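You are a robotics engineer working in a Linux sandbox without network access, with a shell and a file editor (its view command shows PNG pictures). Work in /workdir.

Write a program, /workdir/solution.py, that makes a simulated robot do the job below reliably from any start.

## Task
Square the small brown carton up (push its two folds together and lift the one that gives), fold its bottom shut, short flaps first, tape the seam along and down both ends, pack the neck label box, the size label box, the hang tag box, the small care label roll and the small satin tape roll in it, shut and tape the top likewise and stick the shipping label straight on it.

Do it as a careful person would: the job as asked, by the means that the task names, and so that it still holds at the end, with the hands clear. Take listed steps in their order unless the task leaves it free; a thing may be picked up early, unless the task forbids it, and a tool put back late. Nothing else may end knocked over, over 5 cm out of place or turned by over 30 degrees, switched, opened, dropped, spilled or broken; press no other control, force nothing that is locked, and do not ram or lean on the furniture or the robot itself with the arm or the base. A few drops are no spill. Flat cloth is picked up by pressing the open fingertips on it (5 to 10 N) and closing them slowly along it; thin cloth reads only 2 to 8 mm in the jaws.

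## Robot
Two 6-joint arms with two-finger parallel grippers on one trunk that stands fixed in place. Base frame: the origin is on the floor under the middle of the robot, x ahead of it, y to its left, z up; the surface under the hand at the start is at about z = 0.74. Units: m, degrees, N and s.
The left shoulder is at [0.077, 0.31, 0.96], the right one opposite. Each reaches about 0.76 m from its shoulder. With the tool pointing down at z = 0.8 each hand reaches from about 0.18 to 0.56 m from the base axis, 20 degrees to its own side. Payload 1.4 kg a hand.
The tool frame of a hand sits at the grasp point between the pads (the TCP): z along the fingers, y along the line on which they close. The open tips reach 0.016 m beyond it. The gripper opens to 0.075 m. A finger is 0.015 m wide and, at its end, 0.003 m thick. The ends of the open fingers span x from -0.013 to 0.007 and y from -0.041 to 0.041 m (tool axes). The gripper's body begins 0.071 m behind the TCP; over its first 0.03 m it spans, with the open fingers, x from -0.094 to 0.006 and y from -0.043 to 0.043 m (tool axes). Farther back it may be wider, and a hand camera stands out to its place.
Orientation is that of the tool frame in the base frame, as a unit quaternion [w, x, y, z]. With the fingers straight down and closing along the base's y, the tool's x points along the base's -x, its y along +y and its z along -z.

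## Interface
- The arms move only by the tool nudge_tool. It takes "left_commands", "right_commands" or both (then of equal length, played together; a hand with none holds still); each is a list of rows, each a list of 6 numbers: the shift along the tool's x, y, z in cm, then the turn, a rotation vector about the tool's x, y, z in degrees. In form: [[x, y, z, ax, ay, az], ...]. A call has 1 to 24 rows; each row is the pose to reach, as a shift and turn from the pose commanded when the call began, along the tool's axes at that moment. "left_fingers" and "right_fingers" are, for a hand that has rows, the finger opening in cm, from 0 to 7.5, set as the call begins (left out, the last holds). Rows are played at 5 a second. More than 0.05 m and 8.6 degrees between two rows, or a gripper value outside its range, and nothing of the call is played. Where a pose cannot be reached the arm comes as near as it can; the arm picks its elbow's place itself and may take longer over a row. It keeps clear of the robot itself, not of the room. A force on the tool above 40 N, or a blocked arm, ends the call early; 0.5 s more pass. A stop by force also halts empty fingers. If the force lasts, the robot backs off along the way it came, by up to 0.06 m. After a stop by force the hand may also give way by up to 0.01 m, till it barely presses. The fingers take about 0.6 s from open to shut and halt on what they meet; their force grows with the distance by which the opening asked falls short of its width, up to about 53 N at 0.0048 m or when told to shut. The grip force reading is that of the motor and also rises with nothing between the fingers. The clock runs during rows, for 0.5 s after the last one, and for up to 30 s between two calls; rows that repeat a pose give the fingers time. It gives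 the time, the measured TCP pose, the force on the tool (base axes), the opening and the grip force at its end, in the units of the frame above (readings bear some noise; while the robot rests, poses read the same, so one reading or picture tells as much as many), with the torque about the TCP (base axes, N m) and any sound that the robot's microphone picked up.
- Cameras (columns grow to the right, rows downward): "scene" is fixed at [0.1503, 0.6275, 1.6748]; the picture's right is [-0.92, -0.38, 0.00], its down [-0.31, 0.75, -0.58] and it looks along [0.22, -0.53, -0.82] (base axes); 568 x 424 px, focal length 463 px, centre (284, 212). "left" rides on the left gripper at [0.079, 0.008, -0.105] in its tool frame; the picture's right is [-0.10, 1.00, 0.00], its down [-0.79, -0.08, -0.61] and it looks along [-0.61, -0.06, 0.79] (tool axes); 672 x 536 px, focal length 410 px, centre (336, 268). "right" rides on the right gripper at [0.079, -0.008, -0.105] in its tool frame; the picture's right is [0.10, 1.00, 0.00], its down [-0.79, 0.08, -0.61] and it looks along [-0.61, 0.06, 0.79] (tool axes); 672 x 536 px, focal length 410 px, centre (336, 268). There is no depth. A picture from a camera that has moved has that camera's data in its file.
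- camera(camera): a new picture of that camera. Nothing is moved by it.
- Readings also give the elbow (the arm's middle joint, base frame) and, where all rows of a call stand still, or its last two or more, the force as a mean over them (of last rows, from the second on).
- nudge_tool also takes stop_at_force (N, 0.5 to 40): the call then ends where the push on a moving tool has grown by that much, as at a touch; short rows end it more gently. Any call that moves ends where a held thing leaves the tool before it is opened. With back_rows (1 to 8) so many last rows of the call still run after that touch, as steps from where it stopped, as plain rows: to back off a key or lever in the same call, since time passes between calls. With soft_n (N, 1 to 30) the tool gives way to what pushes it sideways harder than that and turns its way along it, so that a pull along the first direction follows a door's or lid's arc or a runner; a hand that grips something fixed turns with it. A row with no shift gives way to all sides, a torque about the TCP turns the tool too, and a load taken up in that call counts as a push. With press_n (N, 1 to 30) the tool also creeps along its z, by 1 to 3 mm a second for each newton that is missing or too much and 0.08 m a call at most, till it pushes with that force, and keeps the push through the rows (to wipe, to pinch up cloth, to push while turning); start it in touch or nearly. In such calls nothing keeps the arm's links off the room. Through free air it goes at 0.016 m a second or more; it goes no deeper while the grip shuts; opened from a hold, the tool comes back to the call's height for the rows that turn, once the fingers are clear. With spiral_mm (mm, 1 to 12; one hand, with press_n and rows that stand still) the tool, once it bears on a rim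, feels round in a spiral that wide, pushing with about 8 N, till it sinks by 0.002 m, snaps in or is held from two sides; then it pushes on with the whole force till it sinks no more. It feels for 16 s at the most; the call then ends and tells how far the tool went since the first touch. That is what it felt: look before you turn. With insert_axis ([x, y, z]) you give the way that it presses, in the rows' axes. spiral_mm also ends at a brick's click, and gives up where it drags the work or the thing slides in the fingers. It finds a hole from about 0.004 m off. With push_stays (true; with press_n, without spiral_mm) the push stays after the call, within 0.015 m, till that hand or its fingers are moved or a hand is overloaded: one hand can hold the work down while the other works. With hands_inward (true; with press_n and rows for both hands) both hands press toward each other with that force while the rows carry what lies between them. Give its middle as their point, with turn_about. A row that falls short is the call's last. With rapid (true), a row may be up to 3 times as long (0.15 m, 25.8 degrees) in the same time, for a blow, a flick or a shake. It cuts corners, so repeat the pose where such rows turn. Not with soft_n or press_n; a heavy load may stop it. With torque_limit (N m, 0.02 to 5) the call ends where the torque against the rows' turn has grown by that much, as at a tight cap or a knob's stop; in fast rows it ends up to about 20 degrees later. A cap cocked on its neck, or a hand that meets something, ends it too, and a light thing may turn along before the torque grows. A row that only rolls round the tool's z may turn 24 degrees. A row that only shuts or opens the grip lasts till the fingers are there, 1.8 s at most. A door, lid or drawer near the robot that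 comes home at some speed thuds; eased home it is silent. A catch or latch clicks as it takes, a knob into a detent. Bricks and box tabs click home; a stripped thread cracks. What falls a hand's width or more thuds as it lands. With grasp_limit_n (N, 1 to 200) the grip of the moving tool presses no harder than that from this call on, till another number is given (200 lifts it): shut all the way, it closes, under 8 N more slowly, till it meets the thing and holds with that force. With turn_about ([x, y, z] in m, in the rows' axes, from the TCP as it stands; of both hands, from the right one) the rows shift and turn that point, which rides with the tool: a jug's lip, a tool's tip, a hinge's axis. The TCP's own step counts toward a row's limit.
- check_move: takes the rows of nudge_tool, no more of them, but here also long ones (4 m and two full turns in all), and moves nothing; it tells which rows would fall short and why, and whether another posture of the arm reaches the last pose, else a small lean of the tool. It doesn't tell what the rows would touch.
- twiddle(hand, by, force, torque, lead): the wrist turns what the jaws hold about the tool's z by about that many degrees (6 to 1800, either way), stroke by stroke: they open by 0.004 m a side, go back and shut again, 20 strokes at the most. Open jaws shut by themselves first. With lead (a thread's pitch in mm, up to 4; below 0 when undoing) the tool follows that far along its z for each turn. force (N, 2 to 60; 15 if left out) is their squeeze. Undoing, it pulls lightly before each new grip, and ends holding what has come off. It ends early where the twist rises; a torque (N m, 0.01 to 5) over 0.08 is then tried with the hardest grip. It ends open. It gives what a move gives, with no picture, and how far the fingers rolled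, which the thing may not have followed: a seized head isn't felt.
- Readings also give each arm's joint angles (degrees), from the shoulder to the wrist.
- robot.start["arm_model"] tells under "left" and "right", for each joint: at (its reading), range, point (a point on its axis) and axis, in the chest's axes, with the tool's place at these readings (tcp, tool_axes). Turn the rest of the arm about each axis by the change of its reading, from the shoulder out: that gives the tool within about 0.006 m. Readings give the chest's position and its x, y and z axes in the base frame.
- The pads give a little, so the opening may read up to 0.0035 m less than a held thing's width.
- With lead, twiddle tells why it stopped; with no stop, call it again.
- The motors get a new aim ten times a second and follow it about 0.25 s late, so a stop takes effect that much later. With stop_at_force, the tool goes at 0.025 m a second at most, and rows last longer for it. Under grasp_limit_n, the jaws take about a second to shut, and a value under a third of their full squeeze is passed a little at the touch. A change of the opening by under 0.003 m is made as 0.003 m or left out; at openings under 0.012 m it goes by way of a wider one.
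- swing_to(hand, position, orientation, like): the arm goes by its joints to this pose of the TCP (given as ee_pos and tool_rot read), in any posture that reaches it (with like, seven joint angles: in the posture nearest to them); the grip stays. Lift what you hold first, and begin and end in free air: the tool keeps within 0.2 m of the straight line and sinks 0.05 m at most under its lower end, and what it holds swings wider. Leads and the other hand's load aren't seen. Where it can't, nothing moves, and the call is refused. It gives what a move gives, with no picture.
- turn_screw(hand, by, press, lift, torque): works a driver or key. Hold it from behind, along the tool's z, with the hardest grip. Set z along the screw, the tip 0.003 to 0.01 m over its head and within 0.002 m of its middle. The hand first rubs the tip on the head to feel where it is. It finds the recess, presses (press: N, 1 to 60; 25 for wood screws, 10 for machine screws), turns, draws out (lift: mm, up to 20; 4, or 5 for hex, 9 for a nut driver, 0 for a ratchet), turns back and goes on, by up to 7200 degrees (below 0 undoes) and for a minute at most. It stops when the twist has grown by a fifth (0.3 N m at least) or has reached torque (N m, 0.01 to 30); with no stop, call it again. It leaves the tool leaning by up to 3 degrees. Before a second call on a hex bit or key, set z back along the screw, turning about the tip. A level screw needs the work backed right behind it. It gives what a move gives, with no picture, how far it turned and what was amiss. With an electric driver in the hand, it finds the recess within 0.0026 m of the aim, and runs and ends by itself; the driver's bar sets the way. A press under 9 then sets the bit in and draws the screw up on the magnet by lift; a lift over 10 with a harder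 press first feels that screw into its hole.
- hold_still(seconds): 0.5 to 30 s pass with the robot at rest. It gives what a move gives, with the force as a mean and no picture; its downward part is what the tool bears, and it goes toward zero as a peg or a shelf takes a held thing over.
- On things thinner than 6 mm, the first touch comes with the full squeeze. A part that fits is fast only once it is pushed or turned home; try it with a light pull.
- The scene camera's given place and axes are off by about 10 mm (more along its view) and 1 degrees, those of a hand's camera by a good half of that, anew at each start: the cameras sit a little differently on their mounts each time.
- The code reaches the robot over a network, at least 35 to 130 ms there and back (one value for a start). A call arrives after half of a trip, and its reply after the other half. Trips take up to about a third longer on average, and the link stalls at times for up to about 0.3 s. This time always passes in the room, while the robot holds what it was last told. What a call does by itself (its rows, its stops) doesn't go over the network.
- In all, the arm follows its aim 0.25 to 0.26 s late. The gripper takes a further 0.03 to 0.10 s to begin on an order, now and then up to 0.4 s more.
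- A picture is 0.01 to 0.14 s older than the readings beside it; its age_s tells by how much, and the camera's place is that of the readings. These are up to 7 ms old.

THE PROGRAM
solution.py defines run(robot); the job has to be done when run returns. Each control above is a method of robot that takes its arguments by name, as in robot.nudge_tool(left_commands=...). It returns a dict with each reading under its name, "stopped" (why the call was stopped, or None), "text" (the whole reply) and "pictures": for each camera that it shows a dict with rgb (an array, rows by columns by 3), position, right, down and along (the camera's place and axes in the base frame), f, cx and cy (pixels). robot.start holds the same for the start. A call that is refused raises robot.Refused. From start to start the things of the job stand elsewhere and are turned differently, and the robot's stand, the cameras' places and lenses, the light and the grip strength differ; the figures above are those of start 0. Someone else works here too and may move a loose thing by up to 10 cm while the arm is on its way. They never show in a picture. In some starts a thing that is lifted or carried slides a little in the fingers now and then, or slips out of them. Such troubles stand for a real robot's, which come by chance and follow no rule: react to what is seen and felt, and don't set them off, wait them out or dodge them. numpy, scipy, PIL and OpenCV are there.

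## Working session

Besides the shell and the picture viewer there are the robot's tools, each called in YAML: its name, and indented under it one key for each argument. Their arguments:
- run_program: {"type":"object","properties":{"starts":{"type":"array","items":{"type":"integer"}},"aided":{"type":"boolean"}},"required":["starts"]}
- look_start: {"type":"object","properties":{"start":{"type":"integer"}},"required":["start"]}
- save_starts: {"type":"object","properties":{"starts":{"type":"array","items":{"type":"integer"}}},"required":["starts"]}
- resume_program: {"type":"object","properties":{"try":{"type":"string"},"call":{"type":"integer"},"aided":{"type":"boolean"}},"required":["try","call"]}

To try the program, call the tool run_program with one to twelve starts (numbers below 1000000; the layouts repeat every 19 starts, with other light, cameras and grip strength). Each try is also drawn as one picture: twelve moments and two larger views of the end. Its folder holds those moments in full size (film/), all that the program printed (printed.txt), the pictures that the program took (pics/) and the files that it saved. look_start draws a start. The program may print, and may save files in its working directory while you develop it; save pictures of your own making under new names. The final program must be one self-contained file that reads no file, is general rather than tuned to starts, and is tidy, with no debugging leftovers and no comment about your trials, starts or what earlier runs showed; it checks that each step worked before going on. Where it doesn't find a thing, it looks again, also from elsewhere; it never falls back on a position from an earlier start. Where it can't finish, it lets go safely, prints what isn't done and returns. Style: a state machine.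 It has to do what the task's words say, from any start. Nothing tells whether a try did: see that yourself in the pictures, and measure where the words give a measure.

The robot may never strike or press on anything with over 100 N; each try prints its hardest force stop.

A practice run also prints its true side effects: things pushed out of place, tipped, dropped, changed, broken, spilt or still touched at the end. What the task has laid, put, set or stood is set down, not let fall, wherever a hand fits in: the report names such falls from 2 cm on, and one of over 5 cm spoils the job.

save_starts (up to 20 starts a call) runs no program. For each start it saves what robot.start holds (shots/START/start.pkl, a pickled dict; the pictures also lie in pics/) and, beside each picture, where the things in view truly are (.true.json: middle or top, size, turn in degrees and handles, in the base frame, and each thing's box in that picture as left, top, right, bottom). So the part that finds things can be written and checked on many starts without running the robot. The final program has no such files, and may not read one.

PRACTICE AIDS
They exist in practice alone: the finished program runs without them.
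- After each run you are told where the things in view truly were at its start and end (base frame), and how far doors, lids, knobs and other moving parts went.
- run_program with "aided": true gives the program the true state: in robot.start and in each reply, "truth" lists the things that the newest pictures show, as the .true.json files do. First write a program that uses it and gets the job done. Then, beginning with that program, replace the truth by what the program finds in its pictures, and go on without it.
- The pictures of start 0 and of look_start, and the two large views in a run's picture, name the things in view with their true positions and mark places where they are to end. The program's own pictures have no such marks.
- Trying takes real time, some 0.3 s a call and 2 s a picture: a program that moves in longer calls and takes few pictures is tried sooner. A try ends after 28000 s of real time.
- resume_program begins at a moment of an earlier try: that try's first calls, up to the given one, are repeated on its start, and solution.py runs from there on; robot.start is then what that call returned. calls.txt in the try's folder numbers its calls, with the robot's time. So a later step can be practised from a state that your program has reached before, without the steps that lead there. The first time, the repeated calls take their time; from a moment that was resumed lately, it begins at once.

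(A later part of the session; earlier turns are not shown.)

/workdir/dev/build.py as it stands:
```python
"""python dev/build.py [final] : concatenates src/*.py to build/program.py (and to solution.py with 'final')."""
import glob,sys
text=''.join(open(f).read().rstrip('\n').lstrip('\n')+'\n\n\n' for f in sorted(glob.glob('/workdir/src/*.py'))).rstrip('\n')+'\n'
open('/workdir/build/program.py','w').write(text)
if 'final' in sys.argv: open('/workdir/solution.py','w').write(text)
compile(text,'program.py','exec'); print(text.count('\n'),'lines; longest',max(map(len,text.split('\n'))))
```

```bash
cd /workdir; ls; wc -l src/*.py; cat solution.py | head -30; ls runs | tail -8
```

```text
build
dev
old
pics
runs
shots
solution.py
src
start0
tmp
   178 src/a_geometry.py
   207 src/b_arm.py
   163 src/c_planning.py
   137 src/d_rig.py
   324 src/e_models.py
   167 src/f_vision.py
   247 src/g_fitting.py
   244 src/h_eyes.py
   326 src/i_handling.py
   319 src/j_layout.py
   659 src/k_job.py
  2971 total
import sys; sys.path.insert(0,'/workdir/dev')
import harness, tip
def run(robot):
    harness.run(robot, resume=('095_start45',1), most=5, edit=tip.script(['care label roll','neck label box','side neck label box','side neck label box','care label roll']), stop_on=('not found',))
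094_start48
094_start50
095_start39
095_start44
095_start45
095_start46
096_start45
097_start45
```

```bash
cd /workdir; python dev/build.py; time python dev/dry3.py 0 5 -q 2>&1 | tail -20
```

```text
2979 lines; longest 120
0 blank [ 0.42  0.01 -3.  ] bottom [ 0.41  0.   43.  ] spit [0.39 0.01 0.  ] top [ 0.43 -0.02 43.  ] gun [  0.551  -0.57  -13.878] -> [ 0.5   -0.55  46.396]
0 time 818 calls 362 pics 82 done 6
5 blank [ 0.42  0.01 -3.  ] bottom [ 0.41  0.   43.  ] spit [0.41 0.01 0.  ] top [ 0.43 -0.02 43.  ] gun [  0.483  -0.609 -12.786] -> [ 0.45  -0.625 36.194]
5 time 827 calls 363 pics 82 done 6
real	1m12.873s
user	1m11.144s
sys	0m0.818s
```

```bash
cd /workdir; python dev/build.py final; cp solution.py tmp/solution_098.py; rm -rf tmp/src_098; cp -r src tmp/src_098; head -40 solution.py; wc solution.py
```

```text
2979 lines; longest 120
"""Erects, tapes, packs and labels a small carton with two light arms.

The program is a state machine (class Job). Every state looks at the work with a hand camera, acts, and
checks the outcome before it names the next state. Lengths are metres, angles degrees, forces newtons.
All places are in a world frame in which the table top is level at TABLE; both arms are calibrated
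into that frame at the start, against the flat carton.
"""
import collections
import contextlib
import enum
import functools
import itertools
import math
from dataclasses import dataclass, replace

import cv2
import numpy as np
from scipy.optimize import least_squares, minimize
from scipy.spatial import KDTree
from scipy.spatial.transform import Rotation

TABLE = 0.74
EX, EY, EZ = np.eye(3)
ZERO = np.zeros(3)
rad, deg = np.radians, np.degrees


class Setback(Exception):
    """A step could not be done or did not work."""


# ---------------------------------------------------------------------------------------------- geometry

def vec(*values):
    return np.array(values, float)


def unit(v):
    return np.asarray(v, float) / np.linalg.norm(v, axis=-1, keepdims=True)

  2979  16875 142944 solution.py
```

run_program:
  starts: [112,113,114,115,116,117,118,119,120,121,122,123]

```text
start 112: the program ran to its end; ended at 1264 s after 849 calls; force stops 0; side effects: none; picture: runs/098_start112/film.png
truly, at the start (base frame, m): small brown carton middle [0.385, 0.005, 0.742], turned -64.0 degrees; neck label box middle [0.358, 0.337, 0.757], turned -123.0 degrees; small brown carton inside top [0.345, -0.015, 0.818], turned -64.0 degrees; size label box middle [0.224, 0.212, 0.755], turned -110.0 degrees; hang tag box middle [0.329, 0.198, 0.758], turned -53.0 degrees; small care label roll middle [0.574, 0.1, 0.756], turned -126.0 degrees; small satin tape roll middle [0.436, 0.224, 0.756], turned -14.0 degrees; shipping label middle [0.522, -0.364, 0.815], turned -112.0 degrees; small brown carton left bottom flap middle [0.294, -0.001, 0.748], turned to 0.0 degrees (shut 90.0, open 0.0); small brown carton front bottom flap middle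 [0.305, -0.034, 0.742], turned to 0.0 degrees (shut 90.0, open 0.0); small brown carton left wall middle [0.37, 0.036, 0.748], turned to 2.0 degrees (shut 90.0, open 0.0); small brown carton back bottom flap middle [0.371, -0.169, 0.751], turned to 0.0 degrees (shut 90.0, open 0.0); small brown carton back wall middle [0.451, -0.13, 0.751], turned to 178.0 degrees (shut 90.0, open 0.0); small brown carton left top flap middle [0.446, 0.074, 0.748], turned to 0.0 degrees (shut 90.0, open 0.0); small brown carton front top flap middle [0.465, 0.044, 0.742], turned to 0.0 degrees (shut 90.0, open 0.0); small brown carton back top flap middle [0.531, -0.091, 0.751], turned to 0.0 degrees (shut 90.0, open 0.0)
truly, at the end (base frame, m): neck label box middle [0.358, 0.337, 0.757], turned -123.0 degrees; hang tag box middle [0.252, 0.339, 0.758], turned 42.0 degrees; small care label roll middle [0.551, 0.345, 0.756], turned -100.0 degrees; small satin tape roll middle [0.451, 0.398, 0.756], turned -29.0 degrees; shipping label middle [0.522, -0.364, 0.815], turned -112.0 degrees; label feeder middle [0.553, -0.376, 0.777], turned -112.0 degrees; small brown carton right wall middle [0.465, -0.088, 0.866], turned to 87.4 degrees (shut 90.0, open 0.0); small brown carton front bottom flap middle [0.366, -0.016, 0.917], turned to 90.3 degrees (shut 90.0, open 0.0); red tape gun middle [0.393, -0.007, 0.948], turned -39.0 degrees; small brown carton back bottom flap middle [0.433, 0.023, 0.917], turned to 90.3 degrees (shut 90.0, open 0.0); small brown carton right top flap middle [0.464, -0.087, 0.782], turned to 0.8 degrees (shut 90.0, open 0.0); small brown carton front top flap middle [0.336, -0.038, 0.778], turned to 1.6 degrees (shut 90.0, open 0.0)
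truly, parts that move: small brown carton left bottom flap turns from 90 (shut) to 0 (open) degrees: 0 at the start, -0.6 to 104.5 on the way, 89.9 at the end; small brown carton front bottom flap turns from 90 (shut) to 0 (open) degrees: 0 at the start, 0 to 90.3 on the way, 90.3 at the end; small brown carton left wall turns from 90 (shut) to 0 (open) degrees: 2 at the start, 2 to 135 on the way, 87.4 at the end; small brown carton back bottom flap turns from 90 (shut) to 0 (open) degrees: 0 at the start, -12.6 to 90.4 on the way, 90.3 at the end; small brown carton back wall turns from 90 (shut) to 0 (open) degrees: 178 at the start, 45 to 178 on the way, 92.6 at the end; small brown carton left top flap turns from 90 (shut) to 0 (open) degrees: 0 at the start, -1.1 to 0 on the way, -0.9 at the end; small brown carton front top flap turns from 90 (shut) to 0 (open) degrees: 0 at the start, -0.1 to 1.7 on the way, 1.6 at the end; small brown carton back top flap turns from 90 (shut) to 0 (open) degrees: 0 at the start, -0.7 to 5.6 on the way, 1.3 at the end
fold_near_flap: the near flap did not fold
run_tape: the tape gun has snagged
recover: the tape gun was not found
recover: the tape gun was not found
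recover: the tape gun was not found
recover: the tape gun was not found
recover: the tape gun was not found
recover: the tape gun was not found
return_gun: the tape gun was not found
return_gun: the tape gun was not found
return_gun: the tape gun was not found
return_gun: the tape gun was not found
return_gun: the tape gun was not found
return_gun: the tape gun was not found
Not done: bottom shut and taped; goods packed; top shut and taped; label stuck on; tape gun put back

start 113: the program ran to its end; ended at 1211 s after 708 calls; force stops 0; side effects: none; picture: runs/098_start113/film.png
truly, at the start (base frame, m): small brown carton middle [0.331, 0.002, 0.742], turned -96.0 degrees; neck label box middle [0.385, 0.38, 0.757], turned 164.0 degrees; small brown carton inside top [0.286, 0.006, 0.818], turned -96.0 degrees; size label box middle [0.411, 0.23, 0.755], turned 143.0 degrees; small care label roll middle [0.558, 0.418, 0.756], turned -103.0 degrees; small satin tape roll middle [0.525, 0.324, 0.756], turned 172.0 degrees; shipping label middle [0.507, -0.265, 0.815], turned -68.0 degrees; red tape gun middle [0.429, -0.456, 0.769], turned 10.0 degrees; small brown carton left wall middle [0.335, 0.037, 0.748], turned to 2.0 degrees (shut 90.0, open 0.0); small brown carton right wall middle [0.311, -0.183, 0.744], turned to 2.0 degrees (shut 90.0, open 0.0); small brown carton right top flap middle [0.395, -0.191, 0.744], turned to -0.0 degrees (shut 90.0, open 0.0); small brown carton left bottom flap middle [0.25, 0.046, 0.748], turned to 0.0 degrees (shut 90.0, open 0.0); small brown carton left top flap middle [0.419, 0.027, 0.748], turned to 0.0 degrees (shut 90.0, open 0.0); small brown carton right bottom flap middle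 [0.227, -0.173, 0.744], turned to -0.0 degrees (shut 90.0, open 0.0); small brown carton back wall middle [0.315, -0.147, 0.751], turned to 178.0 degrees (shut 90.0, open 0.0); small brown carton back top flap middle [0.403, -0.157, 0.751], turned to 0.0 degrees (shut 90.0, open 0.0)
truly, at the end (base frame, m): small brown carton middle [0.428, 0.001, 0.792], turned -98.0 degrees; small satin tape roll middle [0.366, 0.395, 0.768], turned -28.0 degrees; shipping label middle [0.507, -0.267, 0.815], turned -67.0 degrees; red tape gun middle [0.426, -0.457, 0.769], turned 10.0 degrees; small brown carton left top flap middle [0.368, 0.12, 0.877], turned to -1.1 degrees (shut 90.0, open 0.0); small brown carton right top flap middle [0.335, -0.101, 0.877], turned to 0.8 degrees (shut 90.0, open 0.0); label feeder middle [0.537, -0.254, 0.777], turned -67.0 degrees; small brown carton right wall middle [0.335, -0.102, 0.792], turned to 87.4 degrees (shut 90.0, open 0.0); small brown carton back top flap middle [0.275, 0.017, 0.881], turned to 0.5 degrees (shut 90.0, open 0.0); small brown carton left bottom flap middle [0.364, 0.082, 0.745], turned to 89.8 degrees (shut 90.0, open 0.0)
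truly, parts that move: small brown carton left wall turns from 90 (shut) to 0 (open) degrees: 2 at the start, 2 to 135 on the way, 87.4 at the end; small brown carton right wall turns from 90 (shut) to 0 (open) degrees: 2 at the start, 2 to 135 on the way, 87.4 at the end; small brown carton right top flap turns from 90 (shut) to 0 (open) degrees: -0 at the start, -0 to 1.4 on the way, 0.8 at the end; small brown carton left bottom flap turns from 90 (shut) to 0 (open) degrees: 0 at the start, -0.6 to 107.5 on the way, 89.8 at the end; small brown carton left top flap turns from 90 (shut) to 0 (open) degrees: 0 at the start, -1.2 to 0 on the way, -1.1 at the end; small brown carton right bottom flap turns from 90 (shut) to 0 (open) degrees: -0 at the start, -0.8 to 116.3 on the way, 89.8 at the end; small brown carton back wall turns from 90 (shut) to 0 (open) degrees: 178 at the start, 45 to 178 on the way, 92.6 at the end; small brown carton back top flap turns from 90 (shut) to 0 (open) degrees: 0 at the start, 0 to 4.6 on the way, 0.5 at the end
clear_space: the satin tape roll was not found
square_up: the fold did not give
pack: the neck label box is not where it was
pack: the fingers did not close on the neck label box
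pack: the fingers did not close on the neck label box
pack: the neck label box is not where it was
pack: the satin tape roll was not found
pack: the satin tape roll was not found
pack: the satin tape roll was not found
pack: the satin tape roll was not found
pack: the satin tape roll was not found
pack: the satin tape roll was not found
Not done: goods packed; top shut and taped; label stuck on

start 114: the program ran to its end; ended at 1042 s after 523 calls; force stops 0; side effects: none; picture: runs/098_start114/film.png
truly, at the start (base frame, m): small brown carton middle [0.392, -0.098, 0.742], turned -87.0 degrees; neck label box middle [0.6, -0.098, 0.757], turned 15.0 degrees; small brown carton inside top [0.347, -0.1, 0.818], turned -87.0 degrees; size label box middle [0.469, 0.23, 0.755], turned -1.0 degrees; hang tag box middle [0.553, 0.065, 0.758], turned -7.0 degrees; small care label roll middle [0.398, 0.107, 0.756], turned 32.0 degrees; small satin tape roll middle [0.622, 0.155, 0.756], turned -75.0 degrees; shipping label middle [0.736, -0.398, 0.815], turned -77.0 degrees; small brown carton front bottom flap middle [0.303, -0.103, 0.742], turned to 0.0 degrees (shut 90.0, open 0.0); small brown carton left bottom flap middle [0.305, -0.067, 0.748], turned to 0.0 degrees (shut 90.0, open 0.0); small brown carton left wall middle [0.39, -0.063, 0.748], turned to 2.0 degrees (shut 90.0, open 0.0); small brown carton back bottom flap middle [0.31, -0.252, 0.751], turned to 0.0 degrees (shut 90.0, open 0.0); small brown carton back wall middle [0.399, -0.248, 0.751], turned to 178.0 degrees (shut 90.0, open 0.0); small brown carton right bottom flap middle [0.316, -0.287, 0.744], turned to -0.0 degrees (shut 90.0, open 0.0); small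 brown carton left top flap middle [0.475, -0.059, 0.748], turned to 0.0 degrees (shut 90.0, open 0.0); small brown carton front top flap middle [0.48, -0.094, 0.742], turned to 0.0 degrees (shut 90.0, open 0.0)
truly, at the end (base frame, m): small brown carton middle [0.49, 0.039, 0.792], turned -46.0 degrees; shipping label middle [0.461, 0.009, 0.845], turned 44.0 degrees; red tape gun middle [0.552, -0.571, 0.769], turned -11.0 degrees; small brown carton left wall middle [0.359, 0.064, 0.792], turned to 87.5 degrees (shut 90.0, open 0.0); small brown carton back wall middle [0.384, -0.072, 0.792], turned to 92.5 degrees (shut 90.0, open 0.0); small brown carton back top flap middle [0.411, -0.045, 0.843], turned to 90.0 degrees (shut 90.0, open 0.0); small brown carton left top flap middle [0.387, 0.038, 0.839], turned to 90.0 degrees (shut 90.0, open 0.0); small brown carton right top flap middle [0.487, -0.071, 0.839], turned to 90.0 degrees (shut 90.0, open 0.0); small brown carton right wall middle [0.514, -0.097, 0.792], turned to 87.5 degrees (shut 90.0, open 0.0)
truly, parts that move: small brown carton front bottom flap turns from 90 (shut) to 0 (open) degrees: 0 at the start, 0 to 90.3 on the way, 90 at the end; small brown carton left bottom flap turns from 90 (shut) to 0 (open) degrees: 0 at the start, -0.7 to 105.6 on the way, 89.7 at the end; small brown carton left wall turns from 90 (shut) to 0 (open) degrees: 2 at the start, 2 to 135 on the way, 87.5 at the end; small brown carton back bottom flap turns from 90 (shut) to 0 (open) degrees: 0 at the start, -13 to 90.3 on the way, 90 at the end; small brown carton back wall turns from 90 (shut) to 0 (open) degrees: 178 at the start, 45 to 178 on the way, 92.5 at the end; small brown carton right bottom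 flap turns from 90 (shut) to 0 (open) degrees: -0 at the start, -0.7 to 115.6 on the way, 89.7 at the end; small brown carton left top flap turns from 90 (shut) to 0 (open) degrees: 0 at the start, -1.1 to 106.6 on the way, 90 at the end; small brown carton front top flap turns from 90 (shut) to 0 (open) degrees: 0 at the start, 0 to 90.3 on the way, 90.3 at the end
fold_near_flap: the near flap did not fold
pack: the satin tape roll is not where it was
The job is done.

start 115: the program ran to its end; ended at 1705 s after 895 calls; force stops 0; side effects: none; picture: runs/098_start115/film.png
truly, at the start (base frame, m): small brown carton middle [0.26, -0.195, 0.742], turned -116.0 degrees; neck label box middle [0.318, 0.024, 0.757], turned 42.0 degrees; small brown carton inside top [0.219, -0.175, 0.818], turned -116.0 degrees; size label box middle [0.423, 0.1, 0.755], turned 9.0 degrees; hang tag box middle [0.432, -0.31, 0.758], turned -178.0 degrees; small care label roll middle [0.555, -0.107, 0.756], turned -15.0 degrees; small satin tape roll middle [0.511, -0.24, 0.756], turned -67.0 degrees; shipping label middle [0.194, -0.531, 0.815], turned -156.0 degrees; small brown carton back top flap middle [0.275, -0.368, 0.751], turned to 0.0 degrees (shut 90.0, open 0.0); small brown carton back wall middle [0.195, -0.33, 0.751], turned to 178.0 degrees (shut 90.0, open 0.0); label feeder middle [0.208, -0.561, 0.777], turned -156.0 degrees; small brown carton back bottom flap middle [0.115, -0.291, 0.751], turned to 0.0 degrees (shut 90.0, open 0.0); small brown carton front top flap middle [0.34, -0.233, 0.742], turned to 0.0 degrees (shut 90.0, open 0.0); small brown carton left top flap middle [0.351, -0.2, 0.748], turned to 0.0 degrees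 (shut 90.0, open 0.0); small brown carton left wall middle [0.275, -0.163, 0.748], turned to 2.0 degrees (shut 90.0, open 0.0); leaflet middle [0.574, -0.437, 0.873], turned -132.0 degrees
truly, at the end (base frame, m): small brown carton middle [0.478, -0.056, 0.792], turned -113.0 degrees; shipping label middle [0.439, -0.042, 0.845], turned -22.0 degrees; label feeder middle [0.208, -0.561, 0.777], turned -156.0 degrees; leaflet middle [0.574, -0.437, 0.873], turned -132.0 degrees; small brown carton right wall middle [0.362, -0.131, 0.792], turned to 88.3 degrees (shut 90.0, open 0.0); small brown carton right top flap middle [0.376, -0.095, 0.839], turned to 89.9 degrees (shut 90.0, open 0.0); small brown carton left wall middle [0.451, 0.075, 0.792], turned to 88.3 degrees (shut 90.0, open 0.0); red tape gun middle [-0.01, -0.625, 0.769], turned -61.0 degrees; small brown carton left top flap middle [0.436, 0.039, 0.839], turned to 89.9 degrees (shut 90.0, open 0.0); small brown carton front top flap middle [0.443, -0.041, 0.843], turned to 90.3 degrees (shut 90.0, open 0.0); small brown carton back top flap middle [0.37, -0.015, 0.843], turned to 89.9 degrees (shut 90.0, open 0.0)
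truly, parts that move: small brown carton back top flap turns from 90 (shut) to 0 (open) degrees: 0 at the start, -0.8 to 90.3 on the way, 89.9 at the end; small brown carton back wall turns from 90 (shut) to 0 (open) degrees: 178 at the start, 45 to 178 on the way, 91.7 at the end; small brown carton back bottom flap turns from 90 (shut) to 0 (open) degrees: 0 at the start, -12 to 90.3 on the way, 90 at the end; small brown carton front top flap turns from 90 (shut) to 0 (open) degrees: 0 at the start, -1.4 to 90.3 on the way, 90.3 at the end; small brown carton left top flap turns from 90 (shut) to 0 (open) degrees: 0 at the start, -1.5 to 105 on the way, 89.9 at the end; small brown carton left wall turns from 90 (shut) to 0 (open) degrees: 2 at the start, 2 to 135 on the way, 88.3 at the end; small brown carton front bottom flap turns from 90 (shut) to 0 (open) degrees: 0 at the start, 0 to 90.3 on the way, 90 at the end; small brown carton left bottom flap turns from 90 (shut) to 0 (open) degrees: 0 at the start, -0.6 to 104.5 on the way, 89.7 at the end
there is no better place for the satin tape roll yet
fold_near_flap: the near flap did not fold
run_tape: the tape broke on the way
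run_tape: the tape gun has snagged
run_tape: the tape broke on the way
pack: the satin tape roll is not where it was
The job is done.

start 116: the program ran to its end; ended at 954 s after 474 calls; force stops 0; side effects: none; picture: runs/098_start116/film.png
truly, at the start (base frame, m): small brown carton middle [0.458, 0.011, 0.742], turned -100.0 degrees; neck label box middle [0.515, 0.242, 0.757], turned 44.0 degrees; small brown carton inside top [0.414, 0.019, 0.818], turned -100.0 degrees; size label box middle [0.348, 0.349, 0.755], turned -109.0 degrees; hang tag box middle [0.474, 0.443, 0.758], turned 141.0 degrees; small care label roll middle [0.388, 0.227, 0.756], turned -144.0 degrees; small satin tape roll middle [0.627, 0.275, 0.756], turned -70.0 degrees; shipping label middle [0.703, -0.262, 0.815], turned -77.0 degrees; small brown carton back bottom flap middle [0.344, -0.12, 0.751], turned to 0.0 degrees (shut 90.0, open 0.0); small brown carton right bottom flap middle [0.342, -0.156, 0.744], turned to -0.0 degrees (shut 90.0, open 0.0); small brown carton front bottom flap middle [0.37, 0.027, 0.742], turned to 0.0 degrees (shut 90.0, open 0.0); small brown carton left bottom flap middle [0.38, 0.061, 0.748], turned to 0.0 degrees (shut 90.0, open 0.0); small brown carton back wall middle [0.431, -0.136, 0.751], turned to 178.0 degrees (shut 90.0, open 0.0); small brown carton right wall middle [0.425, -0.171, 0.744], turned to 2.0 degrees (shut 90.0, open 0.0); small brown carton left wall middle [0.464, 0.046, 0.748], turned to 2.0 degrees (shut 90.0, open 0.0); small brown carton back top flap middle [0.519, -0.152, 0.751], turned to 0.0 degrees (shut 90.0, open 0.0)
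truly, at the end (base frame, m): small brown carton middle [0.485, 0.037, 0.792], turned -46.0 degrees; shipping label middle [0.457, 0.008, 0.845], turned 44.0 degrees; red tape gun middle [0.47, -0.444, 0.769], turned 10.0 degrees; small brown carton back wall middle [0.379, -0.074, 0.792], turned to 92.4 degrees (shut 90.0, open 0.0); small brown carton back top flap middle [0.406, -0.048, 0.843], turned to 90.0 degrees (shut 90.0, open 0.0); small brown carton left wall middle [0.354, 0.062, 0.792], turned to 87.6 degrees (shut 90.0, open 0.0); small brown carton right top flap middle [0.482, -0.073, 0.839], turned to 89.9 degrees (shut 90.0, open 0.0); small brown carton left top flap middle [0.382, 0.035, 0.839], turned to 89.9 degrees (shut 90.0, open 0.0); small brown carton right wall middle [0.509, -0.099, 0.792], turned to 87.6 degrees (shut 90.0, open 0.0)
truly, parts that move: small brown carton back bottom flap turns from 90 (shut) to 0 (open) degrees: 0 at the start, -13.6 to 90.3 on the way, 90 at the end; small brown carton right bottom flap turns from 90 (shut) to 0 (open) degrees: -0 at the start, -0.6 to 115.6 on the way, 89.7 at the end; small brown carton front bottom flap turns from 90 (shut) to 0 (open) degrees: 0 at the start, 0 to 90.3 on the way, 90 at the end; small brown carton left bottom flap turns from 90 (shut) to 0 (open) degrees: 0 at the start, -0.7 to 106.1 on the way, 89.7 at the end; small brown carton back wall turns from 90 (shut) to 0 (open) degrees: 178 at the start, 45 to 178 on the way, 92.4 at the end; small brown carton right wall turns from 90 (shut) to 0 (open) degrees: 2 at the start, 2 to 135 on the way, 87.6 at the end; small brown carton left wall turns from 90 (shut) to 0 (open) degrees: 2 at the start, 2 to 135 on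 the way, 87.6 at the end; small brown carton back top flap turns from 90 (shut) to 0 (open) degrees: 0 at the start, -0.2 to 90.3 on the way, 90 at the end
The job is done.

start 117: the program ran to its end; ended at 1248 s after 701 calls; force stops 0; side effects: none; picture: runs/098_start117/film.png
truly, at the start (base frame, m): small brown carton middle [0.42, -0.015, 0.742], turned -90.0 degrees; neck label box middle [0.3, 0.376, 0.757], turned -133.0 degrees; small brown carton inside top [0.375, -0.015, 0.818], turned -90.0 degrees; size label box middle [0.315, 0.215, 0.755], turned 57.0 degrees; hang tag box middle [0.492, 0.145, 0.758], turned -1.0 degrees; small care label roll middle [0.595, 0.227, 0.756], turned 124.0 degrees; small satin tape roll middle [0.611, -0.019, 0.756], turned -65.0 degrees; shipping label middle [0.583, -0.345, 0.815], turned -90.0 degrees; small brown carton back bottom flap middle [0.331, -0.165, 0.751], turned to 0.0 degrees (shut 90.0, open 0.0); small brown carton front bottom flap middle [0.331, -0.015, 0.742], turned to 0.0 degrees (shut 90.0, open 0.0); small brown carton left bottom flap middle [0.335, 0.02, 0.748], turned to 0.0 degrees (shut 90.0, open 0.0); small brown carton back wall middle [0.42, -0.165, 0.751], turned to 178.0 degrees (shut 90.0, open 0.0); small brown carton left wall middle [0.42, 0.02, 0.748], turned to 2.0 degrees (shut 90.0, open 0.0); small brown carton back top flap middle [0.509, -0.165, 0.751], turned to 0.0 degrees (shut 90.0, open 0.0); small brown carton front top flap middle [0.509, -0.015, 0.742], turned to 0.0 degrees (shut 90.0, open 0.0); small brown carton left top flap middle [0.505, 0.02, 0.748], turned to 0.0 degrees (shut 90.0, open 0.0)
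truly, at the end (base frame, m): small brown carton middle [0.489, 0.037, 0.792], turned -45.0 degrees; shipping label middle [0.455, 0.005, 0.845], turned 45.0 degrees; red tape gun middle [0.441, -0.482, 0.769], turned 2.0 degrees; label feeder middle [0.616, -0.345, 0.777], turned -90.0 degrees; small brown carton back wall middle [0.384, -0.076, 0.792], turned to 92.3 degrees (shut 90.0, open 0.0); small brown carton back top flap middle [0.411, -0.049, 0.843], turned to 90.0 degrees (shut 90.0, open 0.0); small brown carton left wall middle [0.357, 0.059, 0.792], turned to 87.7 degrees (shut 90.0, open 0.0); small brown carton right top flap middle [0.487, -0.073, 0.839], turned to 89.9 degrees (shut 90.0, open 0.0); small brown carton left top flap middle [0.385, 0.034, 0.839], turned to 89.9 degrees (shut 90.0, open 0.0); small brown carton right wall middle [0.515, -0.099, 0.792], turned to 87.7 degrees (shut 90.0, open 0.0)
truly, parts that move: small brown carton back bottom flap turns from 90 (shut) to 0 (open) degrees: 0 at the start, -14.4 to 90.3 on the way, 90 at the end; small brown carton front bottom flap turns from 90 (shut) to 0 (open) degrees: 0 at the start, 0 to 90.3 on the way, 90 at the end; small brown carton left bottom flap turns from 90 (shut) to 0 (open) degrees: 0 at the start, -1.1 to 104.1 on the way, 89.7 at the end; small brown carton back wall turns from 90 (shut) to 0 (open) degrees: 178 at the start, 45 to 178 on the way, 92.3 at the end; small brown carton left wall turns from 90 (shut) to 0 (open) degrees: 2 at the start, 2 to 135 on the way, 87.7 at the end; small brown carton back top flap turns from 90 (shut) to 0 (open) degrees: 0 at the start, 0 to 90.3 on the way, 90 at the end; small brown carton front top flap turns from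 90 (shut) to 0 (open) degrees: 0 at the start, -0.2 to 90.3 on the way, 90.2 at the end; small brown carton left top flap turns from 90 (shut) to 0 (open) degrees: 0 at the start, -1.3 to 104.6 on the way, 89.9 at the end
fold_near_flap: the near flap did not fold
pack: the neck label box is not where it was
pack: a move was stopped (stopped in row 5 (left hand): the held thing left the tool; the commanded pose is now the measured one)
run_tape: the tape broke on the way
The job is done.

start 118: the program ran to its end; ended at 1274 s after 707 calls; force stops 0; side effects: none; picture: runs/098_start118/film.png
truly, at the start (base frame, m): small brown carton middle [0.296, 0.101, 0.742], turned -68.0 degrees; neck label box middle [0.181, 0.462, 0.757], turned 92.0 degrees; small brown carton inside top [0.254, 0.085, 0.818], turned -68.0 degrees; size label box middle [0.303, 0.369, 0.755], turned -107.0 degrees; hang tag box middle [0.455, 0.343, 0.758], turned -160.0 degrees; small care label roll middle [0.424, 0.496, 0.756], turned 71.0 degrees; small satin tape roll middle [0.554, 0.179, 0.756], turned 5.0 degrees; shipping label middle [0.551, -0.241, 0.815], turned -111.0 degrees; small brown carton front bottom flap middle [0.213, 0.068, 0.742], turned to 0.0 degrees (shut 90.0, open 0.0); small brown carton left bottom flap middle [0.204, 0.103, 0.748], turned to 0.0 degrees (shut 90.0, open 0.0); small brown carton back bottom flap middle [0.268, -0.071, 0.751], turned to 0.0 degrees (shut 90.0, open 0.0); small brown carton left wall middle [0.283, 0.134, 0.748], turned to 2.0 degrees (shut 90.0, open 0.0); small brown carton back wall middle [0.351, -0.038, 0.751], turned to 178.0 degrees (shut 90.0, open 0.0); small brown carton front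 top flap middle [0.379, 0.134, 0.742], turned to 0.0 degrees (shut 90.0, open 0.0); small brown carton left top flap middle [0.362, 0.165, 0.748], turned to 0.0 degrees (shut 90.0, open 0.0); small brown carton back top flap middle [0.434, -0.006, 0.751], turned to 0.0 degrees (shut 90.0, open 0.0)
truly, at the end (base frame, m): small brown carton middle [0.437, -0.033, 0.792], turned -97.0 degrees; shipping label middle [0.404, -0.032, 0.845], turned -8.0 degrees; red tape gun middle [0.336, -0.402, 0.769], turned -9.0 degrees; small brown carton right wall middle [0.348, -0.139, 0.792], turned to 87.4 degrees (shut 90.0, open 0.0); small brown carton right top flap middle [0.351, -0.101, 0.839], turned to 89.7 degrees (shut 90.0, open 0.0); small brown carton left wall middle [0.373, 0.084, 0.792], turned to 87.4 degrees (shut 90.0, open 0.0); label feeder middle [0.582, -0.253, 0.777], turned -111.0 degrees; small brown carton left top flap middle [0.371, 0.046, 0.839], turned to 89.7 degrees (shut 90.0, open 0.0); small brown carton back top flap middle [0.322, -0.026, 0.843], turned to 89.9 degrees (shut 90.0, open 0.0); small brown carton front top flap middle [0.399, -0.029, 0.843], turned to 89.9 degrees (shut 90.0, open 0.0); small brown carton back wall middle [0.284, -0.022, 0.792], turned to 92.6 degrees (shut 90.0, open 0.0)
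truly, parts that move: small brown carton front bottom flap turns from 90 (shut) to 0 (open) degrees: 0 at the start, 0 to 90.3 on the way, 90 at the end; small brown carton left bottom flap turns from 90 (shut) to 0 (open) degrees: 0 at the start, 0 to 105 on the way, 89.7 at the end; small brown carton back bottom flap turns from 90 (shut) to 0 (open) degrees: 0 at the start, -13 to 90.3 on the way, 90 at the end; small brown carton left wall turns from 90 (shut) to 0 (open) degrees: 2 at the start, 2 to 135 on the way, 87.4 at the end; small brown carton back wall turns from 90 (shut) to 0 (open) degrees: 178 at the start, 45 to 178 on the way, 92.6 at the end; small brown carton front top flap turns from 90 (shut) to 0 (open) degrees: 0 at the start, -1.1 to 90.3 on the way, 89.9 at the end; small brown carton left top flap turns from 90 (shut) to 0 (open) degrees: 0 at the start, -1.4 to 105.4 on the way, 89.7 at the end; small brown carton back top flap turns from 90 (shut) to 0 (open) degrees: 0 at the start, -1.5 to 90.3 on the way, 89.9 at the end
fold_near_flap: the near flap did not fold
pack: a move was stopped (stopped in row 4 (left hand): the held thing left the tool; the commanded pose is now the measured one)
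fold_short_flaps: the left flap did not fold
fold_short_flaps: the left flap did not fold
fold_short_flaps: the left flap did not fold
fold_short_flaps: the left flap did not fold
The job is done.

start 119: the program ran to its end; ended at 1054 s after 580 calls; force stops 0; side effects: none; picture: runs/098_start119/film.png
truly, at the start (base frame, m): small brown carton middle [0.444, -0.13, 0.742], turned -74.0 degrees; neck label box middle [0.505, 0.1, 0.757], turned 74.0 degrees; small brown carton inside top [0.401, -0.142, 0.818], turned -74.0 degrees; size label box middle [0.597, 0.041, 0.755], turned -98.0 degrees; hang tag box middle [0.528, 0.247, 0.758], turned 2.0 degrees; small care label roll middle [0.397, 0.094, 0.756], turned -67.0 degrees; small satin tape roll middle [0.359, 0.185, 0.756], turned -109.0 degrees; shipping label middle [0.627, -0.404, 0.815], turned -117.0 degrees; small brown carton left bottom flap middle [0.353, -0.119, 0.748], turned to 0.0 degrees (shut 90.0, open 0.0); small brown carton front bottom flap middle [0.358, -0.154, 0.742], turned to 0.0 degrees (shut 90.0, open 0.0); small brown carton back bottom flap middle [0.399, -0.298, 0.751], turned to 0.0 degrees (shut 90.0, open 0.0); small brown carton left wall middle [0.435, -0.096, 0.748], turned to 2.0 degrees (shut 90.0, open 0.0); small brown carton back wall middle [0.484, -0.274, 0.751], turned to 178.0 degrees (shut 90.0, open 0.0); small brown carton left top flap middle [0.516, -0.073, 0.748], turned to 0.0 degrees (shut 90.0, open 0.0); small brown carton front top flap middle [0.53, -0.106, 0.742], turned to 0.0 degrees (shut 90.0, open 0.0); small brown carton back top flap middle [0.57, -0.25, 0.751], turned to 0.0 degrees (shut 90.0, open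 0.0)
truly, at the end (base frame, m): small brown carton middle [0.474, 0.012, 0.792], turned -67.0 degrees; shipping label middle [0.437, -0.003, 0.845], turned 24.0 degrees; red tape gun middle [0.486, -0.601, 0.769], turned -9.0 degrees; small brown carton right top flap middle [0.431, -0.09, 0.839], turned to 89.9 degrees (shut 90.0, open 0.0); small brown carton right wall middle [0.448, -0.124, 0.792], turned to 87.5 degrees (shut 90.0, open 0.0); small brown carton left wall middle [0.361, 0.082, 0.792], turned to 87.5 degrees (shut 90.0, open 0.0); small brown carton back top flap middle [0.37, -0.039, 0.843], turned to 90.0 degrees (shut 90.0, open 0.0); small brown carton back wall middle [0.335, -0.054, 0.792], turned to 92.5 degrees (shut 90.0, open 0.0); small brown carton left top flap middle [0.377, 0.047, 0.839], turned to 89.9 degrees (shut 90.0, open 0.0); label feeder middle [0.656, -0.419, 0.777], turned -117.0 degrees
truly, parts that move: small brown carton left bottom flap turns from 90 (shut) to 0 (open) degrees: 0 at the start, -0.3 to 106.3 on the way, 89.7 at the end; small brown carton front bottom flap turns from 90 (shut) to 0 (open) degrees: 0 at the start, 0 to 90.3 on the way, 90 at the end; small brown carton back bottom flap turns from 90 (shut) to 0 (open) degrees: 0 at the start, -12.8 to 90.3 on the way, 90 at the end; small brown carton left wall turns from 90 (shut) to 0 (open) degrees: 2 at the start, 2 to 135 on the way, 87.5 at the end; small brown carton back wall turns from 90 (shut) to 0 (open) degrees: 178 at the start, 45 to 178 on the way, 92.5 at the end; small brown carton left top flap turns from 90 (shut) to 0 (open) degrees: 0 at the start, -1.3 to 105.3 on the way, 89.9 at the end; small brown carton front top flap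 turns from 90 (shut) to 0 (open) degrees: 0 at the start, -2.3 to 90.3 on the way, 90.3 at the end; small brown carton back top flap turns from 90 (shut) to 0 (open) degrees: 0 at the start, -0.1 to 90.3 on the way, 90 at the end
lay_gun_down: a move was stopped (stopped in row 24 (right hand): the arm was blocked; the commanded pose is now the measured one)
The job is done.

start 120: the program ran to its end; ended at 1211 s after 746 calls; force stops 0; side effects: none; picture: runs/098_start120/film.png
truly, at the start (base frame, m): small brown carton middle [0.339, 0.008, 0.742], turned -123.0 degrees; neck label box middle [0.41, 0.203, 0.757], turned -78.0 degrees; small brown carton inside top [0.302, 0.033, 0.818], turned -123.0 degrees; size label box middle [0.212, 0.432, 0.755], turned -60.0 degrees; hang tag box middle [0.427, 0.453, 0.758], turned -14.0 degrees; small care label roll middle [0.389, 0.331, 0.756], turned -14.0 degrees; small satin tape roll middle [0.252, 0.277, 0.756], turned 135.0 degrees; shipping label middle [0.502, -0.223, 0.815], turned -92.0 degrees; small brown carton left bottom flap middle [0.287, 0.084, 0.748], turned to 0.0 degrees (shut 90.0, open 0.0); small brown carton front bottom flap middle [0.265, 0.057, 0.742], turned to 0.0 degrees (shut 90.0, open 0.0); small brown carton left wall middle [0.359, 0.038, 0.748], turned to 2.0 degrees (shut 90.0, open 0.0); small brown carton back bottom flap middle [0.183, -0.069, 0.751], turned to 0.0 degrees (shut 90.0, open 0.0); small brown carton back wall middle [0.258, -0.117, 0.751], turned to 178.0 degrees (shut 90.0, open 0.0); small brown carton left top flap middle [0.43, -0.008, 0.748], turned to 0.0 degrees (shut 90.0, open 0.0); small brown carton front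 top flap middle [0.414, -0.04, 0.742], turned to 0.0 degrees (shut 90.0, open 0.0); small brown carton back top flap middle [0.332, -0.166, 0.751], turned to 0.0 degrees (shut 90.0, open 0.0)
truly, at the end (base frame, m): small brown carton middle [0.475, -0.01, 0.793], turned -82.0 degrees; shipping label middle [0.498, -0.081, 0.74], turned 132.0 degrees; red tape gun middle [0.324, -0.414, 0.769], turned -7.0 degrees; small brown carton right wall middle [0.415, -0.132, 0.793], turned to 89.1 degrees (shut 90.0, open 0.0); small brown carton right top flap middle [0.409, -0.094, 0.84], turned to 90.0 degrees (shut 90.0, open 0.0); label feeder middle [0.535, -0.224, 0.777], turned -92.0 degrees; small brown carton left wall middle [0.384, 0.09, 0.793], turned to 89.1 degrees (shut 90.0, open 0.0); small brown carton left top flap middle [0.39, 0.052, 0.839], turned to 90.0 degrees (shut 90.0, open 0.0); small brown carton back top flap middle [0.361, -0.027, 0.843], turned to 90.2 degrees (shut 90.0, open 0.0); small brown carton back wall middle [0.323, -0.033, 0.793], turned to 90.9 degrees (shut 90.0, open 0.0)
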